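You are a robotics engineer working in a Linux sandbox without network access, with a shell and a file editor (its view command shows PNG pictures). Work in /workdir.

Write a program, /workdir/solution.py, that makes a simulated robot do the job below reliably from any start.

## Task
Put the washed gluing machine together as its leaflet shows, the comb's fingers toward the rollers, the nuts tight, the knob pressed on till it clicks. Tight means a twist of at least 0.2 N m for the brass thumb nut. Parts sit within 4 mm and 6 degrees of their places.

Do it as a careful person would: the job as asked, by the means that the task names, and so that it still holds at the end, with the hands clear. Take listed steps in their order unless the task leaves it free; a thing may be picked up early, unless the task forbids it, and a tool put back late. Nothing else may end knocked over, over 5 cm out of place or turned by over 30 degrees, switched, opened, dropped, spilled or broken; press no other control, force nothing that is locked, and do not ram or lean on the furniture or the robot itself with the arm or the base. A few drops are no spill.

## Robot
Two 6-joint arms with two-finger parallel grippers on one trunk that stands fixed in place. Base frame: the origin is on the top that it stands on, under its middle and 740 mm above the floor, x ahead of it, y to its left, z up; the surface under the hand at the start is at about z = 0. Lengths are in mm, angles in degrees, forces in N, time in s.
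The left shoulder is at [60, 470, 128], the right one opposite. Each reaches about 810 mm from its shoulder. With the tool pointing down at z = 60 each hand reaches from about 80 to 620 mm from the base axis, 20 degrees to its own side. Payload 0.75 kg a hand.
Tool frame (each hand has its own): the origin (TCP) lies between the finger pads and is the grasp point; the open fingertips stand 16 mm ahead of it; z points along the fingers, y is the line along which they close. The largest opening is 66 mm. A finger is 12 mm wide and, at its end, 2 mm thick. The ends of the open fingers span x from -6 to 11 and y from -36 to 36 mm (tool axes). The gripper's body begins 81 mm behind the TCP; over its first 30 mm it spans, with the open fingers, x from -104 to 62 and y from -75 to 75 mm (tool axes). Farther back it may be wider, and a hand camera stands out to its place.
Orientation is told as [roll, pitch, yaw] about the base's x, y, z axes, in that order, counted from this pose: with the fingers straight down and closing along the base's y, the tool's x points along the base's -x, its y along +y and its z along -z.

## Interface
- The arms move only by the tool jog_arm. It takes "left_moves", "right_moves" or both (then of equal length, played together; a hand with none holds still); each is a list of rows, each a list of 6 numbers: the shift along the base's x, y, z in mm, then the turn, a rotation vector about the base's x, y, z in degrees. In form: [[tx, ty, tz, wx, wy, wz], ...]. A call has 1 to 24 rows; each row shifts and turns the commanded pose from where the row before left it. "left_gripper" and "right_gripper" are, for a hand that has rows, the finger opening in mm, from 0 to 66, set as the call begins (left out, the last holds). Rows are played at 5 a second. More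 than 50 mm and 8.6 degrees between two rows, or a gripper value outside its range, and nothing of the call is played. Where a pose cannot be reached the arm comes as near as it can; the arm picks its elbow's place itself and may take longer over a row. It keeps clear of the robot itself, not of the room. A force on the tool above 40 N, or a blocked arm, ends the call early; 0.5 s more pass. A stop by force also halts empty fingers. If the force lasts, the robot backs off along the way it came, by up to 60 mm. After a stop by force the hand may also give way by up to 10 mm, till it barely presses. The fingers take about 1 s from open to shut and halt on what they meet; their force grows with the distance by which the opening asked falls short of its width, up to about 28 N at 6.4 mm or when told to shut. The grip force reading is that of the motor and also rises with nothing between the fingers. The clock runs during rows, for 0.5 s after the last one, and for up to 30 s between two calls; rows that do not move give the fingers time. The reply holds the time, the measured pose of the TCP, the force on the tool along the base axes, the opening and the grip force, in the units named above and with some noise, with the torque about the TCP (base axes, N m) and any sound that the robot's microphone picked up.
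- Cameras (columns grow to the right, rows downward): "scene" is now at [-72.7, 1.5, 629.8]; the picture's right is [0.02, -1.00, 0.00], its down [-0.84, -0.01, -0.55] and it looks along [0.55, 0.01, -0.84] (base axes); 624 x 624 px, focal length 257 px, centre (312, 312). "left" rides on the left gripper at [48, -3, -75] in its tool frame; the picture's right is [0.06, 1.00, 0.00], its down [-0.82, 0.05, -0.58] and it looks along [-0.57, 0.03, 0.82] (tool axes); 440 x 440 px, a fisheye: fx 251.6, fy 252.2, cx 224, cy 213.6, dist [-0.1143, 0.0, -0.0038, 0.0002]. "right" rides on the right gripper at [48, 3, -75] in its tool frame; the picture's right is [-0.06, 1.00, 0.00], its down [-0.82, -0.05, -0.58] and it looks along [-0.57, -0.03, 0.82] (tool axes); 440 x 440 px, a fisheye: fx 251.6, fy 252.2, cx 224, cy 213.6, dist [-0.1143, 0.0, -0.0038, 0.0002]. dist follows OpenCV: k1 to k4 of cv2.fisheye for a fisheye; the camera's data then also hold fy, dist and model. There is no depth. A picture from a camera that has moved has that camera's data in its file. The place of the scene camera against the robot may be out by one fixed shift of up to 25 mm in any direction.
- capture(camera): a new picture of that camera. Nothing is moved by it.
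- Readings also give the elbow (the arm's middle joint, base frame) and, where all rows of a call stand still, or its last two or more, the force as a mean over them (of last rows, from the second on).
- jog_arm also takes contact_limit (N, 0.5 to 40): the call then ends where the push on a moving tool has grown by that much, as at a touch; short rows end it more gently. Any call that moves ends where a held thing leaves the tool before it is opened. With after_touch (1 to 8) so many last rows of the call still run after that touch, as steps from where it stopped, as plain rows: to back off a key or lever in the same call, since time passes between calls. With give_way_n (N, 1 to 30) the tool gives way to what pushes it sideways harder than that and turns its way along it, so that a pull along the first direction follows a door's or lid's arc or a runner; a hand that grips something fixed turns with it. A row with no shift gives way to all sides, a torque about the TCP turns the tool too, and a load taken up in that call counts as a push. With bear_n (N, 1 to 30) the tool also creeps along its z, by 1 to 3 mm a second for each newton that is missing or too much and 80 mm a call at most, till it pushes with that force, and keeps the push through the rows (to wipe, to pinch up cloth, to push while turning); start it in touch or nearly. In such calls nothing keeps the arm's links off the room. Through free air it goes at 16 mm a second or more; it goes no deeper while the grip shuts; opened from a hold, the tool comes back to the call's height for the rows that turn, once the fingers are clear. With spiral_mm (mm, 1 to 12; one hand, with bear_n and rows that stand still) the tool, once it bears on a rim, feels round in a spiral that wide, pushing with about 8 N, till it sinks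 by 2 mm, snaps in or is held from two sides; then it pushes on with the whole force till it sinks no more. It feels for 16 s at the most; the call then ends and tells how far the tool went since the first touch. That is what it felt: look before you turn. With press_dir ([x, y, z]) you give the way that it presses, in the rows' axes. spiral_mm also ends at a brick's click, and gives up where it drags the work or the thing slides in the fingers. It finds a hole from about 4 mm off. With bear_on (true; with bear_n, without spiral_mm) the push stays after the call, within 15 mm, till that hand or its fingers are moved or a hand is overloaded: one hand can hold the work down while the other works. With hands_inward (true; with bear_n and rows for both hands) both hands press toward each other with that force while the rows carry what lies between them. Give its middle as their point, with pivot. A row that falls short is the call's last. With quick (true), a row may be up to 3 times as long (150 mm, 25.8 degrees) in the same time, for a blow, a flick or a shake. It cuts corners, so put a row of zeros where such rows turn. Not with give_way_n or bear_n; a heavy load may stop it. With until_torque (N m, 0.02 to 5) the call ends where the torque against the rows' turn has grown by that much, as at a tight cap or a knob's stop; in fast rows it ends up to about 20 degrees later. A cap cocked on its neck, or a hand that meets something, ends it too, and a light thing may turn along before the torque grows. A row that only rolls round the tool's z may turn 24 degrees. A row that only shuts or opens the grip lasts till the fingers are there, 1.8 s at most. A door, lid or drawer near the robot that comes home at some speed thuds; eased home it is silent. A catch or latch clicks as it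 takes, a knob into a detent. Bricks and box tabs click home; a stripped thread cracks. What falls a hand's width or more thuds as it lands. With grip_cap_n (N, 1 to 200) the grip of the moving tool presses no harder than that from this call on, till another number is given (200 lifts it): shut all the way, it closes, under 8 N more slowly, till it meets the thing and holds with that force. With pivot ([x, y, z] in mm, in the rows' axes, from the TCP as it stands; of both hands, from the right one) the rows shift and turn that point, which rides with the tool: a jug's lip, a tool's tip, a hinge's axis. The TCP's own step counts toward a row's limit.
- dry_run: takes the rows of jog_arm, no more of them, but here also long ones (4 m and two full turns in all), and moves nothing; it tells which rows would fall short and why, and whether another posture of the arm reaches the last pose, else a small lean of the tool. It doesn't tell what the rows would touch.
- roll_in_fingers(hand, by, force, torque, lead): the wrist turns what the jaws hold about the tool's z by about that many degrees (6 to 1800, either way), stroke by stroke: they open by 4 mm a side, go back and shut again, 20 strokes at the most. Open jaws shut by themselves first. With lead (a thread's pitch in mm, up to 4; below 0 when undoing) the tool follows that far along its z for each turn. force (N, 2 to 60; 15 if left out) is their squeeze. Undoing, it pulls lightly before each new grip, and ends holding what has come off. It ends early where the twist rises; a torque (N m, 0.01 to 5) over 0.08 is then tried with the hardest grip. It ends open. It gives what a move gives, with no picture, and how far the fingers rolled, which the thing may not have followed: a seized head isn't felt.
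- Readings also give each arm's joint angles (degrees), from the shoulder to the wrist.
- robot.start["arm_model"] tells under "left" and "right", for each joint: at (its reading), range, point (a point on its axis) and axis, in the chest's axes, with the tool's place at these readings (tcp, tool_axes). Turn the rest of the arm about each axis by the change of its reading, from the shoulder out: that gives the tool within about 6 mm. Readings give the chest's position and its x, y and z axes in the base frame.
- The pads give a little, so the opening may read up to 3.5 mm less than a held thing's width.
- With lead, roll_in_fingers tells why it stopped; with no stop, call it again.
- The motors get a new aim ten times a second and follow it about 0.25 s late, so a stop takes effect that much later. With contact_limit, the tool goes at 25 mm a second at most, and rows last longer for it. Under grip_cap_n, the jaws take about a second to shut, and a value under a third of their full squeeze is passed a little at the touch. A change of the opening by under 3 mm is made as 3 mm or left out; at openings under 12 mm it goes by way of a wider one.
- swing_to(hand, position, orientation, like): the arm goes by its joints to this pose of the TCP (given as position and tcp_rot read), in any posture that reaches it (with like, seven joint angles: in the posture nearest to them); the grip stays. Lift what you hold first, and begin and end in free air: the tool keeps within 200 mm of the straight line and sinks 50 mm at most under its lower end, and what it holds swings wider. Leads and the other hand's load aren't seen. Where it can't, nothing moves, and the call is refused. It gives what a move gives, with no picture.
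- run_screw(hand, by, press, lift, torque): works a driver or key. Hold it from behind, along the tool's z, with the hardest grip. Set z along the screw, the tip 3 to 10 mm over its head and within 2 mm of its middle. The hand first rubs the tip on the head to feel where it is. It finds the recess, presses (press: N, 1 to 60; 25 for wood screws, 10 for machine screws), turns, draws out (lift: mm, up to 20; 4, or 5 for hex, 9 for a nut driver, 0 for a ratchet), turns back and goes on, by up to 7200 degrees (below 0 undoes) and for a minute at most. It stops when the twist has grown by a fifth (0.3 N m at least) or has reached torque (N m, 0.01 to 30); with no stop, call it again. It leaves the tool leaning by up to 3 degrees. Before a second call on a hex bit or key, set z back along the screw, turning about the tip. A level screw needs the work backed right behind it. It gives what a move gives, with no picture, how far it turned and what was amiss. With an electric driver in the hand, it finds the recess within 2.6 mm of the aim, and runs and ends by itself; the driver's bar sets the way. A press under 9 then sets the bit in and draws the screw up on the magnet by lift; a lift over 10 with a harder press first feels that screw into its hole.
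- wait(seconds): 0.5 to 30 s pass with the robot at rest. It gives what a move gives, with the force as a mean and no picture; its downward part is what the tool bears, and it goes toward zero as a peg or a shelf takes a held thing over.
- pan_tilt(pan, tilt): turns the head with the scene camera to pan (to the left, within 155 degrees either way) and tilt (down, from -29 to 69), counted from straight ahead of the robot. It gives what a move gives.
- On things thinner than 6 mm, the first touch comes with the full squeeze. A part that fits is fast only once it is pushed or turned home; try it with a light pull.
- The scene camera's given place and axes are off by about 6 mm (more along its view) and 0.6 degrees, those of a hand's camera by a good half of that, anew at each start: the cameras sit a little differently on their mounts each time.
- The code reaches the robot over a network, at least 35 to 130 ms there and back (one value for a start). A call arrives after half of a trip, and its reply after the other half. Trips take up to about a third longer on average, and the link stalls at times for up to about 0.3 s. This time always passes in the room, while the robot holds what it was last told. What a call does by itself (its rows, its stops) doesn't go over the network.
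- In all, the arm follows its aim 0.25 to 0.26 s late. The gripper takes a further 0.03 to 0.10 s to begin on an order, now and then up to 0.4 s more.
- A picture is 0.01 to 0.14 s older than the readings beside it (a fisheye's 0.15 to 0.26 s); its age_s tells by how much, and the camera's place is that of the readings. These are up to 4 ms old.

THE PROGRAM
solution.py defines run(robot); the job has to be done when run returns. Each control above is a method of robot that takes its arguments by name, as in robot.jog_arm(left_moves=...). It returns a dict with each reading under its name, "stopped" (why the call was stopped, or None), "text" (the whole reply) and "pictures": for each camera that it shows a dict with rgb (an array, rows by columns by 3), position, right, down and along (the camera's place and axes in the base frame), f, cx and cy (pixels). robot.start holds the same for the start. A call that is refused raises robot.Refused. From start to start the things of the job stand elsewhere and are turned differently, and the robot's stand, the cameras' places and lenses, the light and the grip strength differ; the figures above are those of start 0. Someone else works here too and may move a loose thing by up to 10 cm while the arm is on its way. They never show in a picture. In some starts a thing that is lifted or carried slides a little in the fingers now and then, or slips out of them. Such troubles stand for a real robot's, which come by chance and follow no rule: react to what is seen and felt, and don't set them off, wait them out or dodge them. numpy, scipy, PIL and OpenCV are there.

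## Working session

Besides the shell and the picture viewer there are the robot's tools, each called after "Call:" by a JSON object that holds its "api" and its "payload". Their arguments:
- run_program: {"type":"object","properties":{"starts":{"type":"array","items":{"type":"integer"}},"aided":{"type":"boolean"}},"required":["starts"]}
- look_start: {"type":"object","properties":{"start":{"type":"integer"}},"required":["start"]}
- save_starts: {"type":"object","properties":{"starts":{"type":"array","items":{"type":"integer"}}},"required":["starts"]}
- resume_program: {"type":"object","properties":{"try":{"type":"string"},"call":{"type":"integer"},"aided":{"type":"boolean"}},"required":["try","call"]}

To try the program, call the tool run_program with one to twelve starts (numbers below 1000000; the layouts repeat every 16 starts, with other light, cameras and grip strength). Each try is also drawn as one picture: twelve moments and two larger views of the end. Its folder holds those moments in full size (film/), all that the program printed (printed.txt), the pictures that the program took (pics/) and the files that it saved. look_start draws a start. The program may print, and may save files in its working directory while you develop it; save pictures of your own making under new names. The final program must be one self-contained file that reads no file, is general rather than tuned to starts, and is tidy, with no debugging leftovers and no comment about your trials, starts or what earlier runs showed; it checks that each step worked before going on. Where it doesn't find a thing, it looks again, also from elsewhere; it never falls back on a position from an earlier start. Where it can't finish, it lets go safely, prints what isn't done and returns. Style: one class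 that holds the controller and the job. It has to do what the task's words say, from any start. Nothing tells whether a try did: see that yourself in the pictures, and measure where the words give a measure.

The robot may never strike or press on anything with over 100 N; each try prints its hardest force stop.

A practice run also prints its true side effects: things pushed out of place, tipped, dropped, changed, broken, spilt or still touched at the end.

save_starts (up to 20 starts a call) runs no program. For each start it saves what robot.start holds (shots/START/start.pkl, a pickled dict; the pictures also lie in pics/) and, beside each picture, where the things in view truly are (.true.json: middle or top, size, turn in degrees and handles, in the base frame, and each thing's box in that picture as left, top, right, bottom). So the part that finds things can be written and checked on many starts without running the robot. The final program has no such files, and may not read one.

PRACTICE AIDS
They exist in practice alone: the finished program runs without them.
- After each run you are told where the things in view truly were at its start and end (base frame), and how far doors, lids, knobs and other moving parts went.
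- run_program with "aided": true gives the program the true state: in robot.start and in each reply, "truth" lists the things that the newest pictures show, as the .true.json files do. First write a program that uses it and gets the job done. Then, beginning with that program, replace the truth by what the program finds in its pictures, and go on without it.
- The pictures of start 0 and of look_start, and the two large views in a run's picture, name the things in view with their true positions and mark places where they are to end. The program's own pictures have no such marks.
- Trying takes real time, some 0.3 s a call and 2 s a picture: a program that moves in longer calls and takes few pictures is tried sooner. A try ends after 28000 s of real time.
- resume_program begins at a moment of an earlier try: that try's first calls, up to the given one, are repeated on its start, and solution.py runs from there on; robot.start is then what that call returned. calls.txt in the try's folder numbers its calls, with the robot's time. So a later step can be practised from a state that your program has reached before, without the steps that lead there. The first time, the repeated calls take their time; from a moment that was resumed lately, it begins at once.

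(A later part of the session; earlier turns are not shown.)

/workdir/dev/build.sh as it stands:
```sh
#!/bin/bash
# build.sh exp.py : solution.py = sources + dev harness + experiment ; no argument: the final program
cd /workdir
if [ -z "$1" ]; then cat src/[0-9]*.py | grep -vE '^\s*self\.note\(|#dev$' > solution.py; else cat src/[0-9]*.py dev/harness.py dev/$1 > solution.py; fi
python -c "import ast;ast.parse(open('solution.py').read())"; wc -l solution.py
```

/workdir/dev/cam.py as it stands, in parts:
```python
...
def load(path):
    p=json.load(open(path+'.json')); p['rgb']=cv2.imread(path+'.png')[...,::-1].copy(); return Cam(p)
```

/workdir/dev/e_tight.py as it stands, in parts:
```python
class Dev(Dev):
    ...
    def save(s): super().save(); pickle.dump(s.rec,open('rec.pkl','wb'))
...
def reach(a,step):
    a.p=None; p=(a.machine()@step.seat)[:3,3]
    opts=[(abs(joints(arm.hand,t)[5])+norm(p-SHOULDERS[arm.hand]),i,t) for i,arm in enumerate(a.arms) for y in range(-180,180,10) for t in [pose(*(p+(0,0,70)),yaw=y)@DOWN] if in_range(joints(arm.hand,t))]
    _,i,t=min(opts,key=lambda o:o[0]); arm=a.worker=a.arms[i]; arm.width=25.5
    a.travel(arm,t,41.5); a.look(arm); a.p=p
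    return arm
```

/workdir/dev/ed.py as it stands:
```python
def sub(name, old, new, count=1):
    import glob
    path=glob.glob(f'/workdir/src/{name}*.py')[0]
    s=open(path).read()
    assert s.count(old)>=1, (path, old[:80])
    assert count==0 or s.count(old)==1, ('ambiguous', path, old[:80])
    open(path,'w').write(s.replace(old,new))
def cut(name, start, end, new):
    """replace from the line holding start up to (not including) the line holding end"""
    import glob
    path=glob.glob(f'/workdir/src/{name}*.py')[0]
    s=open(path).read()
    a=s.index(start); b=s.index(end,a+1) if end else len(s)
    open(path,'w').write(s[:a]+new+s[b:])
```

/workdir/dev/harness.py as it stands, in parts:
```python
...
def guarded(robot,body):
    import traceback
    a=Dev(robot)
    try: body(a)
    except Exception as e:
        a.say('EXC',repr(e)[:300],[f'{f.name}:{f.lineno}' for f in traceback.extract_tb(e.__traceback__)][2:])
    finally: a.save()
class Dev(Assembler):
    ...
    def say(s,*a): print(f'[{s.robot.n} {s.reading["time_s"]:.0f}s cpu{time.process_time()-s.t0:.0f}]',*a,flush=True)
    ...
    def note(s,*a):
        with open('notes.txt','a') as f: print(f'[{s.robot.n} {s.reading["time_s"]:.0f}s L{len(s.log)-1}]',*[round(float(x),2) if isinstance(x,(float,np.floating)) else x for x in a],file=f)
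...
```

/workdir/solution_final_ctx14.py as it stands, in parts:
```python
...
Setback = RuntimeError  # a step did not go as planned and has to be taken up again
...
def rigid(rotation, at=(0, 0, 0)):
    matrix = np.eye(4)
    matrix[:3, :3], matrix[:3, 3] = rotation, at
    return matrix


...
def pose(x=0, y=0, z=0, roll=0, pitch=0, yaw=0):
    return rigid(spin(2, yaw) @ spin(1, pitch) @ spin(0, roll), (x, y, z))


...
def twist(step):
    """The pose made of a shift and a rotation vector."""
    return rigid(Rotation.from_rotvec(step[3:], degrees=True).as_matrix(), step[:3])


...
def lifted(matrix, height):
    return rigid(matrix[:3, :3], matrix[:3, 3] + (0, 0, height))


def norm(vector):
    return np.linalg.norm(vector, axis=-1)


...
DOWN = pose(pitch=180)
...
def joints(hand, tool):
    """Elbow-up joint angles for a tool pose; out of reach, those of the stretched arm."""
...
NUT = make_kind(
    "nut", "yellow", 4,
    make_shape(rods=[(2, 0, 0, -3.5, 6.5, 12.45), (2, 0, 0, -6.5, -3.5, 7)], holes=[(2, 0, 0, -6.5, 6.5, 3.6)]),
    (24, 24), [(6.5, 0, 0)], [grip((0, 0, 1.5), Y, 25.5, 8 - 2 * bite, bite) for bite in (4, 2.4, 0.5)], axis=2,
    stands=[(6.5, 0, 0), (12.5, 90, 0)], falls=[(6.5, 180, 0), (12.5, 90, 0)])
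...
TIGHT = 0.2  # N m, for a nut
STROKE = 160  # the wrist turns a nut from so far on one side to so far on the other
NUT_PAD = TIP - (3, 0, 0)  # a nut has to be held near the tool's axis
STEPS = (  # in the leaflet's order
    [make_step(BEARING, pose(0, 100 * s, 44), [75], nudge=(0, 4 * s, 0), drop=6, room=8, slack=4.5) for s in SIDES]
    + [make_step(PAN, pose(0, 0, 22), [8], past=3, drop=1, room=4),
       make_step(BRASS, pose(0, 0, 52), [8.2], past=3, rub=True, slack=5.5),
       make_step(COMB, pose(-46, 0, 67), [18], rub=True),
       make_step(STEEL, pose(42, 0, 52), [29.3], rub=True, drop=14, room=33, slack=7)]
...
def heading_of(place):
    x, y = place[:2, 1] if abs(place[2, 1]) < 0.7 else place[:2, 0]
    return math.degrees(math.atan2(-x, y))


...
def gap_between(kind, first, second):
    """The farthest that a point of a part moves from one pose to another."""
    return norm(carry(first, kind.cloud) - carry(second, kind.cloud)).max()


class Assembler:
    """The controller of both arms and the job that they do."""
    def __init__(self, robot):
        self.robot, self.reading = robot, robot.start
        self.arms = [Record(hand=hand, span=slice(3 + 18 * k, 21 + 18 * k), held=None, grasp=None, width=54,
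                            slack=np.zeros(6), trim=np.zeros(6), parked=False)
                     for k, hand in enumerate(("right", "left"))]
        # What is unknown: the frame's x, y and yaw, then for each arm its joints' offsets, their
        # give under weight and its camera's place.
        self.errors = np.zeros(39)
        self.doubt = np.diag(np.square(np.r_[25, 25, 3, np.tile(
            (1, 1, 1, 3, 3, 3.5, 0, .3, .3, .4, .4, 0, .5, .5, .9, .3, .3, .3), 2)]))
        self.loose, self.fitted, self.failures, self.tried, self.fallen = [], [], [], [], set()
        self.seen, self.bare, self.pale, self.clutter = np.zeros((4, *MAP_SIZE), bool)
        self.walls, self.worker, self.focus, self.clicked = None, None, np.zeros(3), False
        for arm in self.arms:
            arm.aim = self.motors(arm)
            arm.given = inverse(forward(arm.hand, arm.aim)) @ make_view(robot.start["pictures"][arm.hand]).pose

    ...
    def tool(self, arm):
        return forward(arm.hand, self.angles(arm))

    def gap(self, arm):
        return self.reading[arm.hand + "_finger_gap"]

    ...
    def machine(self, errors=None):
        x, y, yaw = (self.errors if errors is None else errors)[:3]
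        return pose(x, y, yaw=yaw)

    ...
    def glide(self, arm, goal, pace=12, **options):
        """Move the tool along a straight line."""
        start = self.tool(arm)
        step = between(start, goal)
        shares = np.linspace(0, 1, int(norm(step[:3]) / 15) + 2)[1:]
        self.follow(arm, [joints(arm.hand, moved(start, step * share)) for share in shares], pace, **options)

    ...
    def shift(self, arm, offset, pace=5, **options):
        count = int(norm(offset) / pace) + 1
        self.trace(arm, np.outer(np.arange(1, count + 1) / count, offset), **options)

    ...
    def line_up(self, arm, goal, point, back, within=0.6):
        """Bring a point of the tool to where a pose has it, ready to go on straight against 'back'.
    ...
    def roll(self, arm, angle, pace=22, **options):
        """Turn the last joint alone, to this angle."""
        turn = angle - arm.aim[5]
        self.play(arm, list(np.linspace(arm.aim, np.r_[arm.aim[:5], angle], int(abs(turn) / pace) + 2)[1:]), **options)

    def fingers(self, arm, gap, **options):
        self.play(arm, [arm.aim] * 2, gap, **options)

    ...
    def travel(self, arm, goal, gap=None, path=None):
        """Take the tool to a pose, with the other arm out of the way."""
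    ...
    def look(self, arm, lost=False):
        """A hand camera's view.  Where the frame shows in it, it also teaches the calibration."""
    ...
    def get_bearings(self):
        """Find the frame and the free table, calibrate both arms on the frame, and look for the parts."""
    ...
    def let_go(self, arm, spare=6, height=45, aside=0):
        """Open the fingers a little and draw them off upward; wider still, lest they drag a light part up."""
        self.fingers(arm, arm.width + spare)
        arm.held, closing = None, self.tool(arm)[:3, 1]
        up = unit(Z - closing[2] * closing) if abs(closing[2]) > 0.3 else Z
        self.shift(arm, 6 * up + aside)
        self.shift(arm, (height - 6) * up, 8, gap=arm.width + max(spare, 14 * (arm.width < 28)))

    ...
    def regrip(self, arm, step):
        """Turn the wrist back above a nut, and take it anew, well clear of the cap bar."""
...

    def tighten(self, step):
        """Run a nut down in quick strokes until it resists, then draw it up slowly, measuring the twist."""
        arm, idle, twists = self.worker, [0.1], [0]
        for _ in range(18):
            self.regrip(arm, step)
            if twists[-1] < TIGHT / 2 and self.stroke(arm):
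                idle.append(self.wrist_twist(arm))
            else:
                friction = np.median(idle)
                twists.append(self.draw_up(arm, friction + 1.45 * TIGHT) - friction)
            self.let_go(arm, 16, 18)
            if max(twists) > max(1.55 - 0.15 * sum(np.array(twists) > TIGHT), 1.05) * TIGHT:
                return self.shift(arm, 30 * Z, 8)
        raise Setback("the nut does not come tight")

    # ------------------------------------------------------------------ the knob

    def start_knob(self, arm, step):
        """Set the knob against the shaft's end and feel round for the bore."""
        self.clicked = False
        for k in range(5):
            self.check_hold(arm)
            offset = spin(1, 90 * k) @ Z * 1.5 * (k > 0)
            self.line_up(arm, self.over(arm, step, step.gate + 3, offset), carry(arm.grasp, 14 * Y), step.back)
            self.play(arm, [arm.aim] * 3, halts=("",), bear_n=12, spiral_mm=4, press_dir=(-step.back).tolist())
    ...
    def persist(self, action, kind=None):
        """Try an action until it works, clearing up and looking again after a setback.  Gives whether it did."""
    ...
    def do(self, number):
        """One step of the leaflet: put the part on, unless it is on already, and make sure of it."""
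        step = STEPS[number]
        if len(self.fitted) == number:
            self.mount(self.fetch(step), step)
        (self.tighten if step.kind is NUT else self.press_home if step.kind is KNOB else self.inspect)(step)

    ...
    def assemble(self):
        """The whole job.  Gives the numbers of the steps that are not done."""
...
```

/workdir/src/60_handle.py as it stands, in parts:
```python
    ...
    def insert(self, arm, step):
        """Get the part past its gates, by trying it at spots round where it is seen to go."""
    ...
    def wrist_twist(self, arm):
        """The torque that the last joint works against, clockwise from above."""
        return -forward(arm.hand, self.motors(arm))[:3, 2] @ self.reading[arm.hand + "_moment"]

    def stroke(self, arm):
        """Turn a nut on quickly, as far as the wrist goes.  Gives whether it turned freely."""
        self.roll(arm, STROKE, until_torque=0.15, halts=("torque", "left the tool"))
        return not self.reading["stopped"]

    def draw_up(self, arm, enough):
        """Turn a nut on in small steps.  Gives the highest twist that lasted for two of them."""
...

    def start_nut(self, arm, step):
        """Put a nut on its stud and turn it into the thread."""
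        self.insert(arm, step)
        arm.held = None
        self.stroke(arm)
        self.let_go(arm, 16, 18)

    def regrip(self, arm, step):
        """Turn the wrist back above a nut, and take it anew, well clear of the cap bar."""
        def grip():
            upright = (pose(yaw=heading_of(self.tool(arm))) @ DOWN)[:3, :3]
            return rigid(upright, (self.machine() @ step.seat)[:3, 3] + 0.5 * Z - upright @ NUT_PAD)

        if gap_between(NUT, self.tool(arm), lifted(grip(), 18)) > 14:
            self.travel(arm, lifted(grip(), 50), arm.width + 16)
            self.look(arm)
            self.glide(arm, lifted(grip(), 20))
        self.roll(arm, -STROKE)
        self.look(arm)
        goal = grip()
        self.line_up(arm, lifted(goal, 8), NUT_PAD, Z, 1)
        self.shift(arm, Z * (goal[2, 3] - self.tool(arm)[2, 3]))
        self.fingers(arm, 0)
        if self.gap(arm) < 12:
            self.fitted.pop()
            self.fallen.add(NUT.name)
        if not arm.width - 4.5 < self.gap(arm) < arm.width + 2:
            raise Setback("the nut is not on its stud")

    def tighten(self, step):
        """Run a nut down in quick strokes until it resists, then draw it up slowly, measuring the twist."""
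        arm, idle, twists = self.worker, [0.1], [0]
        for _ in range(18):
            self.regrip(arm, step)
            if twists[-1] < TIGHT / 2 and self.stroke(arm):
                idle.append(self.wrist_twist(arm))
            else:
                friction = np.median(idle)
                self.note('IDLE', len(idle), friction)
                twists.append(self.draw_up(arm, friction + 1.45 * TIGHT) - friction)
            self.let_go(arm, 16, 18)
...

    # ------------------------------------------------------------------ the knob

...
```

View /tmp/a.png

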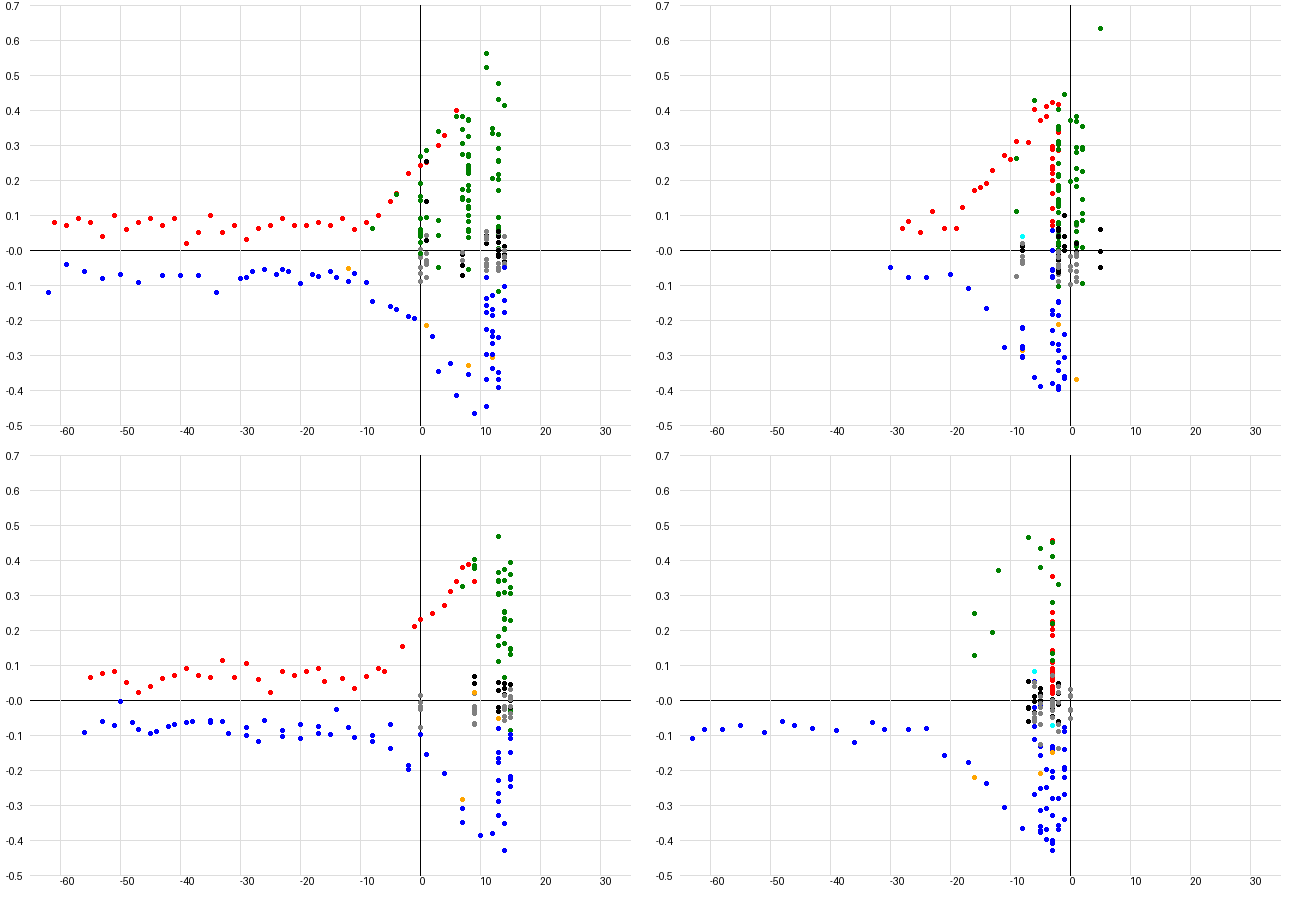

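```bash
cd /workdir/dev; cat e_job.py; python - <<'E'
from ed import *
sub('60','''    def tighten(self, step):
        """Run a nut down in quick strokes until it resists, then draw it up slowly, measuring the twist."""
        arm, idle, twists = self.worker, [0.1], [0]
''','''    def tighten(self, step, seated=False):
        """Run a nut down in quick strokes until it resists, then draw it up slowly, measuring the twist."""
        arm, idle, twists = self.worker, [0.1], [seated * TIGHT / 2]
''')
sub('60','''        raise Setback("the nut does not come tight")
''','''        raise Setback("the nut does not come tight")

    def fasten(self, step):
        """Tighten a nut.  After the second one of a cap bar, go over both once more."""
        arm, pair = self.worker, self.fitted[-2:]
        self.tighten(step)
        if all(nut.kind is NUT and nut.seat[1, 3] == step.seat[1, 3] for nut in pair):
            for nut in pair:
                self.roll(arm, 0)
                self.tighten(nut, seated=True)
''')
sub('60','(self.tighten if step.kind is NUT else','(self.fasten if step.kind is NUT else')
E
cat e_tight.py > e_t2.py; cat >> e_t2.py <<'E'
def _tighten(s,step,seated=False):
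    s.nut=next(i for i,t in enumerate(STEPS[13:17]) if t is step); s.rep=int(seated); s.p=(s.machine()@step.seat)[:3,3]
    try: return Assembler.tighten(s,step,seated)
    finally: s.p=None
Dev.tighten=_tighten
def measure(a):
    for a.nut,step in enumerate(STEPS[13:17]):
        a.rep=2
        def test():
            global STROKE
            arm=reach(a,step); STROKE=0
            try: a.regrip(arm,step)
            finally: STROKE=160
            H=dict(halts=('left the tool',)); a.phase='ramp'
            for k in range(12):
                a.roll(arm,arm.aim[5]+2,**H)
                if norm(a.reading[arm.hand+'_contact_force'])>25: break
            a.let_go(arm,16,18); a.shift(arm,30*Z,8)
        a.persist(test)
    a.p=None; a.persist(a.withdraw)
def body(a):
    undone=a.assemble(); a.say('undone',undone,'wall',int(time.time()-a.w0)); a.save()
    if not undone: measure(a)
def run(robot): guarded(robot,body)
E
./build.sh e_t2.py
```

```text
def body(a):
    undone=a.assemble()
    import resource
    a.say('undone',undone,'wall',int(time.time()-a.w0),'MB',resource.getrusage(resource.RUSAGE_SELF).ru_maxrss//1000)
def run(robot): guarded(robot,body)
2337 solution.py
```

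Call:
{"api": "run_program", "payload": {"starts": [1008,1011,1013,1015,1016,1018,1019,1020,1022], "aided": true}}

```text
start 1008: the program ran to its end; ended at 2125 s after 1219 calls; force stops 0; side effects: none; picture: runs/060_start1008/film.png
truly, at the start (base frame, mm): glue pan middle [482.0, -75.0, 14.0], turned 92.0 degrees; bronze half bearing middle [157.0, 75.0, 8.0], turned 44.0 degrees; white spacer block middle [400.0, -383.0, 21.0], turned -49.0 degrees; bronze half bearing middle [230.0, -333.0, 8.0], turned -56.0 degrees; black cap bar middle [218.0, -255.0, 6.0], turned -24.0 degrees; bronze half bearing middle [410.0, -177.0, 8.0], turned -88.0 degrees; white spacer block middle [217.0, -165.0, 21.0], turned 94.0 degrees; bronze half bearing middle [305.0, -315.0, 8.0], turned -69.0 degrees; black cap bar middle [406.0, -481.0, 6.0], turned 100.0 degrees; brass glue roller middle [231.0, 277.0, 38.0], turned -177.0 degrees; rubber feed roller middle [300.0, 289.0, 28.0], turned -177.0 degrees; steel metering roller middle [360.0, 293.0, 27.0], turned -177.0 degrees; pick-off comb middle [468.0, 248.0, 22.0], turned 113.0 degrees; brass thumb nut middle [271.0, -396.0, 7.0], turned 132.0 degrees; brass thumb nut middle [392.0, 48.0, 7.0], turned 55.0 degrees; brass thumb nut middle [155.0, -25.0, 7.0], turned -167.0 degrees
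truly, at the end (base frame, mm): glue pan middle [300.0, 1.0, 22.0], turned 91.0 degrees; bronze half bearing middle [300.0, 100.0, 44.0], turned 90.0 degrees; white spacer block middle [300.0, 100.0, 73.0], turned 90.0 degrees; bronze half bearing middle [300.0, -100.0, 102.0], turned -90.0 degrees; black cap bar middle [301.0, -100.0, 117.0], turned -90.0 degrees; white spacer block middle [300.0, -100.0, 73.0], turned 90.0 degrees; bronze half bearing middle [300.0, 100.0, 102.0], turned 90.0 degrees; black cap bar middle [299.0, 100.0, 117.0], turned -90.0 degrees; brass glue roller middle [300.0, -6.0, 52.0], turned -180.0 degrees; rubber feed roller middle [300.0, 1.0, 94.0], turned 0.0 degrees; steel metering roller middle [342.0, 0.0, 52.0], turned 180.0 degrees; pick-off comb middle [263.0, 0.0, 67.0], turned -90.0 degrees; brass thumb nut middle [325.0, -100.0, 130.0], turned 180.0 degrees; brass thumb nut middle [275.0, 100.0, 130.0], turned -32.0 degrees; brass thumb nut middle [325.0, 100.0, 130.0], turned -178.0 degrees; brass thumb nut middle [275.0, -100.0, 130.0], turned -107.0 degrees
[52 177s cpu80] complete [300.00  -6.00]
Setback: the pan does not lie where it was seen.
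Setback: the fingers did not close on the comb.
[1108 2007s cpu339] undone [] wall 2300

start 1011: the program ran to its end; ended at 2372 s after 1376 calls; force stops 0; side effects: none; picture: runs/060_start1011/film.png
truly, at the start (base frame, mm): 
truly, at the end (base frame, mm): glue pan middle [301.0, -49.0, 22.0], turned -90.0 degrees; white spacer block middle [300.0, 51.0, 73.0], turned 90.0 degrees; bronze half bearing middle [300.0, -150.0, 102.0], turned -90.0 degrees; black cap bar middle [300.0, 50.0, 117.0], turned 90.0 degrees; bronze half bearing middle [300.0, 51.0, 44.0], turned -90.0 degrees; white spacer block middle [300.0, -150.0, 73.0], turned -90.0 degrees; bronze half bearing middle [300.0, 50.0, 102.0], turned 90.0 degrees; black cap bar middle [300.0, -150.0, 117.0], turned -90.0 degrees; brass glue roller middle [300.0, -56.0, 52.0], turned -180.0 degrees; rubber feed roller middle [301.0, -48.0, 94.0], turned -180.0 degrees; steel metering roller middle [342.0, -49.0, 52.0], turned -180.0 degrees; pick-off comb middle [263.0, -51.0, 67.0], turned -90.0 degrees; brass thumb nut middle [275.0, -150.0, 130.0], turned -96.0 degrees; brass thumb nut middle [325.0, 50.0, 130.0], turned 171.0 degrees; brass thumb nut middle [325.0, -150.0, 130.0], turned 168.0 degrees; brass thumb nut middle [275.0, 50.0, 130.0], turned -31.0 degrees
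[53 183s cpu85] stee:2 comb:2 [296.00 -46.00]
[1267 2248s cpu337] undone [] wall 2471

start 1013: the program ran to its end; ended at 2425 s after 1367 calls; force stops 0; side effects: none; picture: runs/060_start1013/film.png
truly, at the start (base frame, mm): glue pan middle [474.0, 17.0, 14.0], turned -94.0 degrees; bronze half bearing middle [491.0, -535.0, 8.0], turned 41.0 degrees; white spacer block middle [269.0, -450.0, 21.0], turned -48.0 degrees; bronze half bearing middle [306.0, -320.0, 8.0], turned -71.0 degrees; black cap bar middle [444.0, -149.0, 6.0], turned 46.0 degrees; bronze half bearing middle [256.0, -213.0, 8.0], turned -90.0 degrees; white spacer block middle [217.0, -95.0, 21.0], turned -174.0 degrees; bronze half bearing middle [149.0, -363.0, 8.0], turned -96.0 degrees; black cap bar middle [381.0, -390.0, 6.0], turned 122.0 degrees; brass glue roller middle [180.0, 287.0, 38.0], turned 175.0 degrees; rubber feed roller middle [250.0, 288.0, 28.0], turned 175.0 degrees; steel metering roller middle [310.0, 282.0, 27.0], turned 175.0 degrees; pick-off comb middle [452.0, 310.0, 19.0], turned 18.0 degrees; brass thumb nut middle [369.0, -519.0, 7.0], turned -155.0 degrees; brass thumb nut middle [127.0, -86.0, 7.0], turned 8.0 degrees; brass thumb nut middle [229.0, -255.0, 7.0], turned -76.0 degrees
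truly, at the end (base frame, mm): glue pan middle [300.0, -51.0, 22.0], turned -90.0 degrees; bronze half bearing middle [300.0, 50.0, 44.0], turned 90.0 degrees; white spacer block middle [300.0, 50.0, 73.0], turned 90.0 degrees; bronze half bearing middle [300.0, 50.0, 102.0], turned 90.0 degrees; black cap bar middle [300.0, -150.0, 117.0], turned -90.0 degrees; white spacer block middle [300.0, -150.0, 73.0], turned 90.0 degrees; bronze half bearing middle [300.0, -150.0, 102.0], turned -90.0 degrees; black cap bar middle [301.0, 50.0, 117.0], turned -90.0 degrees; brass glue roller middle [300.0, -56.0, 52.0], turned -180.0 degrees; rubber feed roller middle [300.0, -51.0, 94.0], turned 0.0 degrees; steel metering roller middle [342.0, -51.0, 52.0], turned 180.0 degrees; pick-off comb middle [263.0, -51.0, 67.0], turned -90.0 degrees; brass thumb nut middle [275.0, -150.0, 130.0], turned -95.0 degrees; brass thumb nut middle [325.0, 50.0, 130.0], turned 57.0 degrees; brass thumb nut middle [275.0, 50.0, 130.0], turned -29.0 degrees; brass thumb nut middle [325.0, -150.0, 130.0], turned -18.0 degrees
[57 184s cpu83] comb:2 [304.00 -53.00]
Setback: the bearing does not go home.
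Setback: no comb is seen within reach.
[1254 2298s cpu373] undone [] wall 2579

start 1015: the program ran to its end; ended at 2773 s after 1403 calls; force stops 0; side effects: none; picture: runs/060_start1015/film.png
truly, at the start (base frame, mm): 
truly, at the end (base frame, mm): glue pan middle [301.0, -49.0, 22.0], turned 90.0 degrees; bronze half bearing middle [300.0, -150.0, 102.0], turned -90.0 degrees; white spacer block middle [300.0, -150.0, 73.0], turned 90.0 degrees; bronze half bearing middle [300.0, 50.0, 102.0], turned 90.0 degrees; black cap bar middle [299.0, 50.0, 117.0], turned -89.0 degrees; bronze half bearing middle [300.0, 50.0, 44.0], turned 90.0 degrees; white spacer block middle [300.0, 50.0, 73.0], turned -90.0 degrees; black cap bar middle [301.0, -150.0, 117.0], turned 90.0 degrees; brass glue roller middle [300.0, -56.0, 52.0], turned -180.0 degrees; rubber feed roller middle [300.0, -51.0, 94.0], turned 0.0 degrees; steel metering roller middle [342.0, -51.0, 52.0], turned 180.0 degrees; pick-off comb middle [263.0, -50.0, 67.0], turned -90.0 degrees; brass thumb nut middle [275.0, 50.0, 130.0], turned -12.0 degrees; brass thumb nut middle [325.0, 50.0, 130.0], turned -142.0 degrees; brass thumb nut middle [325.0, -150.0, 130.0], turned -172.0 degrees; brass thumb nut middle [275.0, -150.0, 130.0], turned -144.0 degrees
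[60 208s cpu93] complete [294.00 -50.00]
Setback: the bearing slipped out of the right hand.
Setback: the spacer slipped out of the right hand.
Setback: the nut slipped out of the left hand.
[1292 2654s cpu765] undone [] wall 3308

start 1016: the program ran to its end; ended at 2686 s after 1372 calls; force stops 0; side effects: none; picture: runs/060_start1016/film.png
truly, at the start (base frame, mm): 
truly, at the end (base frame, mm): glue pan middle [200.0, 1.0, 22.0], turned -90.0 degrees; bronze half bearing middle [200.0, 100.0, 44.0], turned -90.0 degrees; white spacer block middle [200.0, 100.0, 73.0], turned -90.0 degrees; bronze half bearing middle [200.0, -100.0, 102.0], turned -90.0 degrees; black cap bar middle [200.0, 100.0, 117.0], turned -90.0 degrees; white spacer block middle [200.0, -100.0, 73.0], turned 90.0 degrees; bronze half bearing middle [200.0, 100.0, 102.0], turned -90.0 degrees; black cap bar middle [201.0, -100.0, 117.0], turned 90.0 degrees; brass glue roller middle [200.0, -6.0, 52.0], turned -180.0 degrees; rubber feed roller middle [200.0, -1.0, 94.0], turned -180.0 degrees; steel metering roller middle [242.0, -1.0, 52.0], turned 180.0 degrees; pick-off comb middle [163.0, 0.0, 67.0], turned -90.0 degrees; brass thumb nut middle [225.0, 100.0, 130.0], turned 57.0 degrees; brass thumb nut middle [175.0, -100.0, 130.0], turned 35.0 degrees; brass thumb nut middle [225.0, -100.0, 130.0], turned -115.0 degrees; brass thumb nut middle [175.0, 100.0, 130.0], turned 102.0 degrees
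[54 189s cpu88] complete [199.00   1.00]
Setback: the steel roller slipped out of the left hand.
Setback: the steel roller does not lie where it was seen.
[1265 2569s cpu592] undone [] wall 3053

start 1018: the program ran to its end; ended at 2164 s after 1265 calls; force stops 0; side effects: none; picture: runs/060_start1018/film.png
truly, at the start (base frame, mm): 
truly, at the end (base frame, mm): glue pan middle [300.0, -151.0, 22.0], turned -90.0 degrees; white spacer block middle [300.0, -250.0, 73.0], turned -90.0 degrees; bronze half bearing middle [300.0, -50.0, 102.0], turned -90.0 degrees; black cap bar middle [300.0, -250.0, 117.0], turned 90.0 degrees; bronze half bearing middle [300.0, -50.0, 44.0], turned 90.0 degrees; white spacer block middle [300.0, -50.0, 73.0], turned -90.0 degrees; bronze half bearing middle [300.0, -250.0, 102.0], turned -90.0 degrees; black cap bar middle [300.0, -50.0, 117.0], turned -90.0 degrees; brass glue roller middle [300.0, -157.0, 52.0], turned 180.0 degrees; rubber feed roller middle [300.0, -149.0, 94.0], turned 0.0 degrees; steel metering roller middle [342.0, -149.0, 52.0], turned -180.0 degrees; pick-off comb middle [262.0, -150.0, 67.0], turned -90.0 degrees; brass thumb nut middle [275.0, -50.0, 130.0], turned 32.0 degrees; brass thumb nut middle [275.0, -250.0, 130.0], turned 105.0 degrees; brass thumb nut middle [325.0, -250.0, 130.0], turned 24.0 degrees; brass thumb nut middle [325.0, -50.0, 130.0], turned -13.0 degrees
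[56 189s cpu91] complete [ 298.00 -148.00]
Setback: the nut slipped out of the right hand.
Setback: the nut slipped out of the right hand.
[1156 2053s cpu334] undone [] wall 2341

start 1019: the program ran to its end; ended at 2202 s after 1208 calls; force stops 0; side effects: none; picture: runs/060_start1019/film.png
truly, at the start (base frame, mm): glue pan middle [441.0, -44.0, 14.0], turned 92.0 degrees; bronze half bearing middle [305.0, -264.0, 8.0], turned 111.0 degrees; white spacer block middle [235.0, -444.0, 21.0], turned 75.0 degrees; bronze half bearing middle [223.0, -347.0, 8.0], turned -74.0 degrees; black cap bar middle [191.0, -58.0, 6.0], turned -26.0 degrees; bronze half bearing middle [289.0, -364.0, 8.0], turned -155.0 degrees; white spacer block middle [471.0, -400.0, 21.0], turned 135.0 degrees; bronze half bearing middle [149.0, -344.0, 8.0], turned -86.0 degrees; black cap bar middle [408.0, -494.0, 6.0], turned -149.0 degrees; brass glue roller middle [160.0, 172.0, 38.0], turned -164.0 degrees; rubber feed roller middle [224.0, 199.0, 28.0], turned -164.0 degrees; steel metering roller middle [282.0, 216.0, 27.0], turned -164.0 degrees; pick-off comb middle [499.0, 183.0, 11.0], turned -93.0 degrees; brass thumb nut middle [116.0, -133.0, 7.0], turned 25.0 degrees; brass thumb nut middle [537.0, -439.0, 7.0], turned 9.0 degrees; brass thumb nut middle [487.0, -157.0, 7.0], turned 22.0 degrees
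truly, at the end (base frame, mm): glue pan middle [300.0, -49.0, 22.0], turned 90.0 degrees; bronze half bearing middle [300.0, 50.0, 44.0], turned -90.0 degrees; white spacer block middle [300.0, 50.0, 73.0], turned -90.0 degrees; bronze half bearing middle [300.0, 50.0, 102.0], turned 90.0 degrees; black cap bar middle [300.0, 50.0, 117.0], turned 90.0 degrees; white spacer block middle [300.0, -150.0, 73.0], turned 90.0 degrees; bronze half bearing middle [300.0, -150.0, 102.0], turned -90.0 degrees; black cap bar middle [299.0, -150.0, 117.0], turned -90.0 degrees; brass glue roller middle [300.0, -56.0, 52.0], turned 180.0 degrees; rubber feed roller middle [299.0, -49.0, 94.0], turned 0.0 degrees; steel metering roller middle [342.0, -51.0, 52.0], turned -180.0 degrees; pick-off comb middle [263.0, -51.0, 67.0], turned -90.0 degrees; brass thumb nut middle [275.0, 50.0, 130.0], turned 41.0 degrees; brass thumb nut middle [325.0, -150.0, 130.0], turned 46.0 degrees; brass thumb nut middle [275.0, -150.0, 130.0], turned -90.0 degrees; brass thumb nut middle [325.0, 50.0, 130.0], turned 90.0 degrees
[57 201s cpu92] complete [300.00 -51.00]
[1097 2083s cpu345] undone [] wall 2439

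start 1020: the program ran to its end; ended at 2420 s after 1336 calls; force stops 0; side effects: none; picture: runs/060_start1020/film.png
truly, at the start (base frame, mm): 
truly, at the end (base frame, mm): glue pan middle [201.0, -49.0, 22.0], turned 90.0 degrees; white spacer block middle [200.0, -150.0, 73.0], turned 90.0 degrees; bronze half bearing middle [200.0, 50.0, 102.0], turned 90.0 degrees; black cap bar middle [200.0, -150.0, 117.0], turned -90.0 degrees; bronze half bearing middle [200.0, 50.0, 44.0], turned -90.0 degrees; white spacer block middle [200.0, 50.0, 73.0], turned -90.0 degrees; bronze half bearing middle [200.0, -150.0, 102.0], turned -90.0 degrees; black cap bar middle [200.0, 50.0, 117.0], turned 91.0 degrees; brass glue roller middle [200.0, -56.0, 52.0], turned -180.0 degrees; rubber feed roller middle [200.0, -51.0, 94.0], turned -180.0 degrees; steel metering roller middle [242.0, -51.0, 52.0], turned 180.0 degrees; pick-off comb middle [162.0, -50.0, 67.0], turned -90.0 degrees; brass thumb nut middle [225.0, 50.0, 130.0], turned -113.0 degrees; brass thumb nut middle [175.0, -150.0, 130.0], turned 5.0 degrees; brass thumb nut middle [175.0, 50.0, 130.0], turned 165.0 degrees; brass thumb nut middle [225.0, -150.0, 130.0], turned 36.0 degrees
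[58 217s cpu106] complete [200.00 -50.00]
Setback: the bearing slipped out of the right hand.
Setback: the cap bar slipped out of the right hand.
[1225 2298s cpu442] undone [] wall 2678

start 1022: the program ran to its end; ended at 2746 s after 1335 calls; force stops 0; side effects: none; picture: runs/060_start1022/film.png
truly, at the start (base frame, mm): glue pan middle [362.0, -109.0, 14.0], turned 103.0 degrees; bronze half bearing middle [101.0, -326.0, 8.0], turned -40.0 degrees; white spacer block middle [268.0, -544.0, 21.0], turned -92.0 degrees; bronze half bearing middle [21.0, -292.0, 8.0], turned -89.0 degrees; black cap bar middle [199.0, -318.0, 6.0], turned 10.0 degrees; bronze half bearing middle [514.0, -420.0, 8.0], turned -150.0 degrees; white spacer block middle [203.0, -236.0, 21.0], turned 41.0 degrees; bronze half bearing middle [235.0, -446.0, 8.0], turned -85.0 degrees; black cap bar middle [239.0, -397.0, 6.0], turned -82.0 degrees; brass glue roller middle [145.0, 218.0, 38.0], turned -164.0 degrees; rubber feed roller middle [210.0, 245.0, 28.0], turned -164.0 degrees; steel metering roller middle [267.0, 262.0, 27.0], turned -164.0 degrees; pick-off comb middle [403.0, 299.0, 19.0], turned 6.0 degrees; brass thumb nut middle [28.0, -224.0, 7.0], turned 136.0 degrees; brass thumb nut middle [367.0, -480.0, 7.0], turned -19.0 degrees; brass thumb nut middle [150.0, -357.0, 7.0], turned -89.0 degrees
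truly, at the end (base frame, mm): glue pan middle [200.0, -49.0, 22.0], turned 90.0 degrees; white spacer block middle [200.0, 50.0, 73.0], turned 90.0 degrees; bronze half bearing middle [200.0, -150.0, 102.0], turned -90.0 degrees; black cap bar middle [200.0, 50.0, 117.0], turned -90.0 degrees; bronze half bearing middle [200.0, 50.0, 44.0], turned 90.0 degrees; white spacer block middle [200.0, -150.0, 73.0], turned -90.0 degrees; bronze half bearing middle [200.0, 50.0, 102.0], turned 90.0 degrees; black cap bar middle [200.0, -150.0, 117.0], turned -90.0 degrees; brass glue roller middle [200.0, -56.0, 52.0], turned -180.0 degrees; rubber feed roller middle [200.0, -51.0, 94.0], turned -180.0 degrees; steel metering roller middle [242.0, -51.0, 52.0], turned -180.0 degrees; pick-off comb middle [163.0, -50.0, 67.0], turned -90.0 degrees; brass thumb nut middle [225.0, 50.0, 130.0], turned 94.0 degrees; brass thumb nut middle [175.0, 50.0, 130.0], turned -18.0 degrees; brass thumb nut middle [175.0, -150.0, 130.0], turned -86.0 degrees; brass thumb nut middle [225.0, -150.0, 130.0], turned 4.0 degrees
[55 202s cpu95] complete [201.00 -50.00]
Setback: the bearing slipped out of the right hand.
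Setback: the cap bar slipped out of the right hand.
Setback: the knob slipped out of the right hand.
[1226 2621s cpu642] undone [] wall 3074
```

```bash
cd /workdir; cat > dev/t_tight2.py <<'E'
import pickle,sys,glob,numpy as np
for path in sorted(glob.glob(f'/workdir/runs/{sys.argv[1]}*/rec.pkl')):
    R=pickle.load(open(path,'rb')); print(path.split('/')[-2], 'grip %.0f'%np.median([x['grip'] for x in R if x['phase']=='draw_up']))
    for n in range(4):
        r=[x for x in R if x['nut']==n]
        ok=[x for x in r if x['rep']==0 and np.isfinite(x['yaw'])]
        if not ok: print(n,'none'); continue
        y0=ok[-1]['yaw']; A=lambda x:(y0-x['yaw']+180)%360-180
        s=str(n)+r[0]['hand'][0]
        for rep in range(3):
            q=[x for x in r if x['rep']==rep]
            if not q: continue
            s+=' |%.0f '%A(q[0]) if rep else ' '
            for u,x in zip(q,q[1:]):
                if x['phase'] in('draw_up','ramp') and abs(A(x)-A(u))>(1.5 if rep<2 else .5): s+='%d:%d'%(A(x),100*x['twist'])+('/%d '%np.linalg.norm(x['F'][:2]) if np.linalg.norm(x['F'][:2])>8 else ' ')
            s+='(%d)>%.0f'%(sum(x['phase'] in('draw_up',) for x in q),A(q[-1]))
        print(s)
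E
python dev/t_tight2.py 060
```

```text
060_start1008 grip 26
0l 0:56/14 (11)>0 |0 4:31 6:28 (17)>8 |8 9:23 (0)>9
1l 0:51/19 (7)>0 |0 (2)>0 |0 1:27 (0)>1
2r (10)>0 |0 2:22 5:33 8:34 10:38 (30)>12 |12 13:33 (0)>13
3 none
060_start1011 grip 25
0l (29)>0 |0 3:27 7:41 (30)>10 |10 11:19 (0)>11
1 none
2r (7)>0 |0 3:26 6:33 9:35 (30)>12 |11 12:20 13:41 (0)>13
3r (3)>0 |0 (60)>5 |5 6:37 (0)>6
060_start1013 grip 31
0l (3)>0 |0 3:28 7:33 11:43 (30)>12 |12 (0)>12
1l (8)>0 |0 (21)>3 |3 4:47 (0)>4
2 none
3r 0:64/13 (5)>0 |0 (22)>1 |1 2:37 (0)>2
060_start1015 grip 32
0l 0:43 (2)>0 |0 3:26 7:28 10:42 13:43 (5)>13 |13 14:43 15:39 (0)>15
1l (18)>0 |0 (3)>0 |0 1:35 (0)>1
2r 0:54/15 (4)>0 |0 4:33 8:43 (3)>9 |9 11:36 (0)>11
3 none
060_start1016 grip 33
0l -5:34 -3:38 0:43 (3)>0 |0 5:25 8:38 11:46 (4)>11 |11 12:42 13:47 14:41 (0)>14
1 none
2r 0:39 (2)>0 |0 2:17 5:23 8:36 12:45 (5)>12 |12 13:44 14:43 15:42 (0)>15
3r (2)>0 |0 (2)>1 |1 2:35 (0)>2
060_start1018 grip 33
0 none
1r (8)>0 |0 (2)>1 |1 (0)>1
2 none
3r (21)>0 |0 (30)>2 |2 3:30 (0)>3
060_start1019 grip 33
0 none
1l -4:33 0:47 (2)>0 |0 2:49 (2)>2 |2 4:51 5:50 6:44 7:23 (0)>7
2r (2)>0 |0 4:37 9:42 (2)>9 |9 10:37 11:29 (0)>11
3r (3)>0 |0 (6)>1 |1 2:36 (0)>2
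060_start1020 grip 33
0l -14:12 -9:21 -6:30 -3:37 -1:36 (15)>0 |-1 3:25 8:33 12:38 (30)>14 |14 15:41 (0)>15
1l (6)>0 |0 (22)>3 |3 (0)>4
2 none
3r -2:29 0:42 (4)>0 |0 2:45 (2)>3 |3 (0)>3
060_start1022 grip 33
0l -1:59/23 (13)>0 |0 4:37 7:41 (3)>7 |7 8:41 9:41 (0)>9
1l (6)>0 |0 5:60 (15)>5 |5 6:42 (0)>6
2 none
3r (2)>0 |0 (2)>0 |0 1:25 (0)>1
```

```bash
cd /workdir; ls pics | head -30; python - <<'E'
import pickle,glob
for r in sorted(glob.glob('/workdir/runs/060_*')):
    d=pickle.load(open(r+'/log.pkl','rb'))
    k=[(l['n'],t['centre'],t['yaw'],t['tilt']) for l in d['log'] for t in l['truth'] or [] if 'knob' in t['name']]
    done=[l for l in open(r+'/notes.txt') if 'SOUND' in l or 'DONE 18' in l]
    print(r[-4:],k[-1:],d['errors'][:2].round(),[x.strip()[:34] for x in done if 'thud' not in x])
E
```

```text
1008 [] [300.  -5.] ['[1102 1996s L227] SOUND snap', '[1107 2000s L229] DONE 18 call 110']
1011 [] [296. -46.] ['[1264 2240s L240] SOUND snap', '[1266 2243s L240] DONE 18 call 126']
1013 [] [305. -53.] ['[1251 2289s L260] SOUND snap', '[1253 2292s L260] DONE 18 call 125']
1015 [] [294. -49.] ['[1289 2645s L277] SOUND snap', '[1291 2648s L277] DONE 18 call 129']
1016 [] [201.   2.] ['[1259 2558s L289] SOUND snap', '[1264 2562s L291] DONE 18 call 126']
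1018 [] [ 298. -148.] ['[1150 2041s L242] SOUND snap', '[1155 2046s L244] DONE 18 call 115']
1019 [] [299. -51.] ['[1094 2074s L242] SOUND snap', '[1096 2078s L242] DONE 18 call 109']
1020 [] [200. -50.] ['[1219 2286s L247] SOUND snap', '[1224 2291s L249] DONE 18 call 122']
1022 [] [200. -49.] ['[1220 2609s L272] SOUND snap', '[1225 2614s L274] DONE 18 call 122']
```

```bash
cd /workdir
ls runs | head -8; for d in runs/00[1-3]*; do echo $d $(ls $d | tr '\n' ' ' | cut -c1-200) $(ls $d/pics | wc -l); done; grep -n -i -l "leaflet" dev/*.py
```

```text
002_start0
003_start13
003_start4
004_start4
005_start4
006_start0
007_start3
007_start6
runs/002_start0 calls.txt film.png log.pkl printed.txt solution.py 0
runs/003_start13 calls.txt film.png log.pkl printed.txt solution.py 0
runs/003_start4 calls.txt film.png log.pkl printed.txt solution.py 0
dev/core.pyls: cannot access 'runs/002_start0/pics': No such file or directory
ls: cannot access 'runs/003_start13/pics': No such file or directory
ls: cannot access 'runs/003_start4/pics': No such file or directory
```

```bash
cd /workdir/dev; python - <<'E'
from ed import *
cut('60','    def start_nut(','    # ------------------------------------------------------------------ the knob','''    def start_nut(self, arm, step):
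        """Put a nut on its stud and turn it into the thread."""
        step.arm, step.seated = arm, False
        self.insert(arm, step)
        arm.held = None
        self.stroke(arm)
        self.let_go(arm, 16, 18)

    def regrip(self, arm, step):
        """Turn the wrist back above a nut, and take it anew, well clear of the cap bar."""
        def grip(yaw=None):
            upright = (pose(yaw=heading_of(self.tool(arm)) if yaw is None else yaw) @ DOWN)[:3, :3]
            return rigid(upright, (self.machine() @ step.seat)[:3, 3] + 0.5 * Z - upright @ NUT_PAD)

        if gap_between(NUT, self.tool(arm), lifted(grip(), 18)) > 14:
            self.travel(arm, lifted(grip(joints(arm.hand, grip())[0]), 50), arm.width + 16)
            self.look(arm)
            self.glide(arm, lifted(grip(), 20))
        self.roll(arm, -STROKE)
        self.look(arm)
        goal = grip()
        self.line_up(arm, lifted(goal, 8), NUT_PAD, Z, 1)
        self.shift(arm, Z * (goal[2, 3] - self.tool(arm)[2, 3]))
        self.fingers(arm, 0)
        if self.gap(arm) < 12 and not step.seated and step is self.fitted[-1]:
            self.fitted.pop()
            self.fallen.add(NUT.name)
        if not arm.width - 4.5 < self.gap(arm) < arm.width + 2:
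            raise Setback("the fingers did not close on the nut on its stud")

    def tighten(self, arm, step):
        """Run a nut down in quick strokes until it resists, then draw it up slowly, measuring the twist."""
        self.worker, twists = arm, [0]
        for _ in range(18):
            self.regrip(arm, step)
            if not step.seated and self.stroke(arm):
                arm.idle.append(self.wrist_twist(arm))
            else:
                friction = np.median(arm.idle)
                self.note('IDLE', len(arm.idle), friction)
                twists.append(self.draw_up(arm, friction + 1.45 * TIGHT) - friction)
                step.seated = twists[-1] > TIGHT / 2
            self.let_go(arm, 16, 18)
            if max(twists) > max(1.55 - 0.15 * sum(np.array(twists) > TIGHT), 1.05) * TIGHT:
                return self.shift(arm, 30 * Z, 8)
        raise Setback("the nut does not come tight")

    def fasten(self, step):
        """Tighten a nut.  The second one on a cap bar slackens the first, so both are then gone over again."""
        pair = [nut for nut in self.fitted if nut.kind is NUT and nut.seat[1, 3] == step.seat[1, 3]]
        for nut in [step] + pair * (len(pair) > 1):
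            self.tighten(nut.arm, nut)

''')
sub('50','slack=np.zeros(6), trim=np.zeros(6), parked=False)','slack=np.zeros(6), trim=np.zeros(6), idle=[0.1], parked=False)')
E
sed -n '/def draw_up/,/def start_knob/p' ../src/60_handle.py | tail -22
cat > e_leaf.py <<'E'
def body(a):
    a.survey=lambda *x,**k:None; a.dump=lambda p:None; a.get_bearings(); arm=a.arms[1]
    for y,z in ((0,190),(60,150),(-60,150)):
        a.travel(arm,pose(450,y,z,pitch=-40)@DOWN,66); a.look(arm)
def run(robot): guarded(robot,body)
E
./build.sh e_leaf.py
```

```text
            self.regrip(arm, step)
            if not step.seated and self.stroke(arm):
                arm.idle.append(self.wrist_twist(arm))
            else:
                friction = np.median(arm.idle)
                self.note('IDLE', len(arm.idle), friction)
                twists.append(self.draw_up(arm, friction + 1.45 * TIGHT) - friction)
                step.seated = twists[-1] > TIGHT / 2
            self.let_go(arm, 16, 18)
            if max(twists) > max(1.55 - 0.15 * sum(np.array(twists) > TIGHT), 1.05) * TIGHT:
                return self.shift(arm, 30 * Z, 8)
        raise Setback("the nut does not come tight")

    def fasten(self, step):
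        """Tighten a nut.  The second one on a cap bar slackens the first, so both are then gone over again."""
        pair = [nut for nut in self.fitted if nut.kind is NUT and nut.seat[1, 3] == step.seat[1, 3]]
        for nut in [step] + pair * (len(pair) > 1):
            self.tighten(nut.arm, nut)

    # ------------------------------------------------------------------ the knob

    def start_knob(self, arm, step):
2290 solution.py
```

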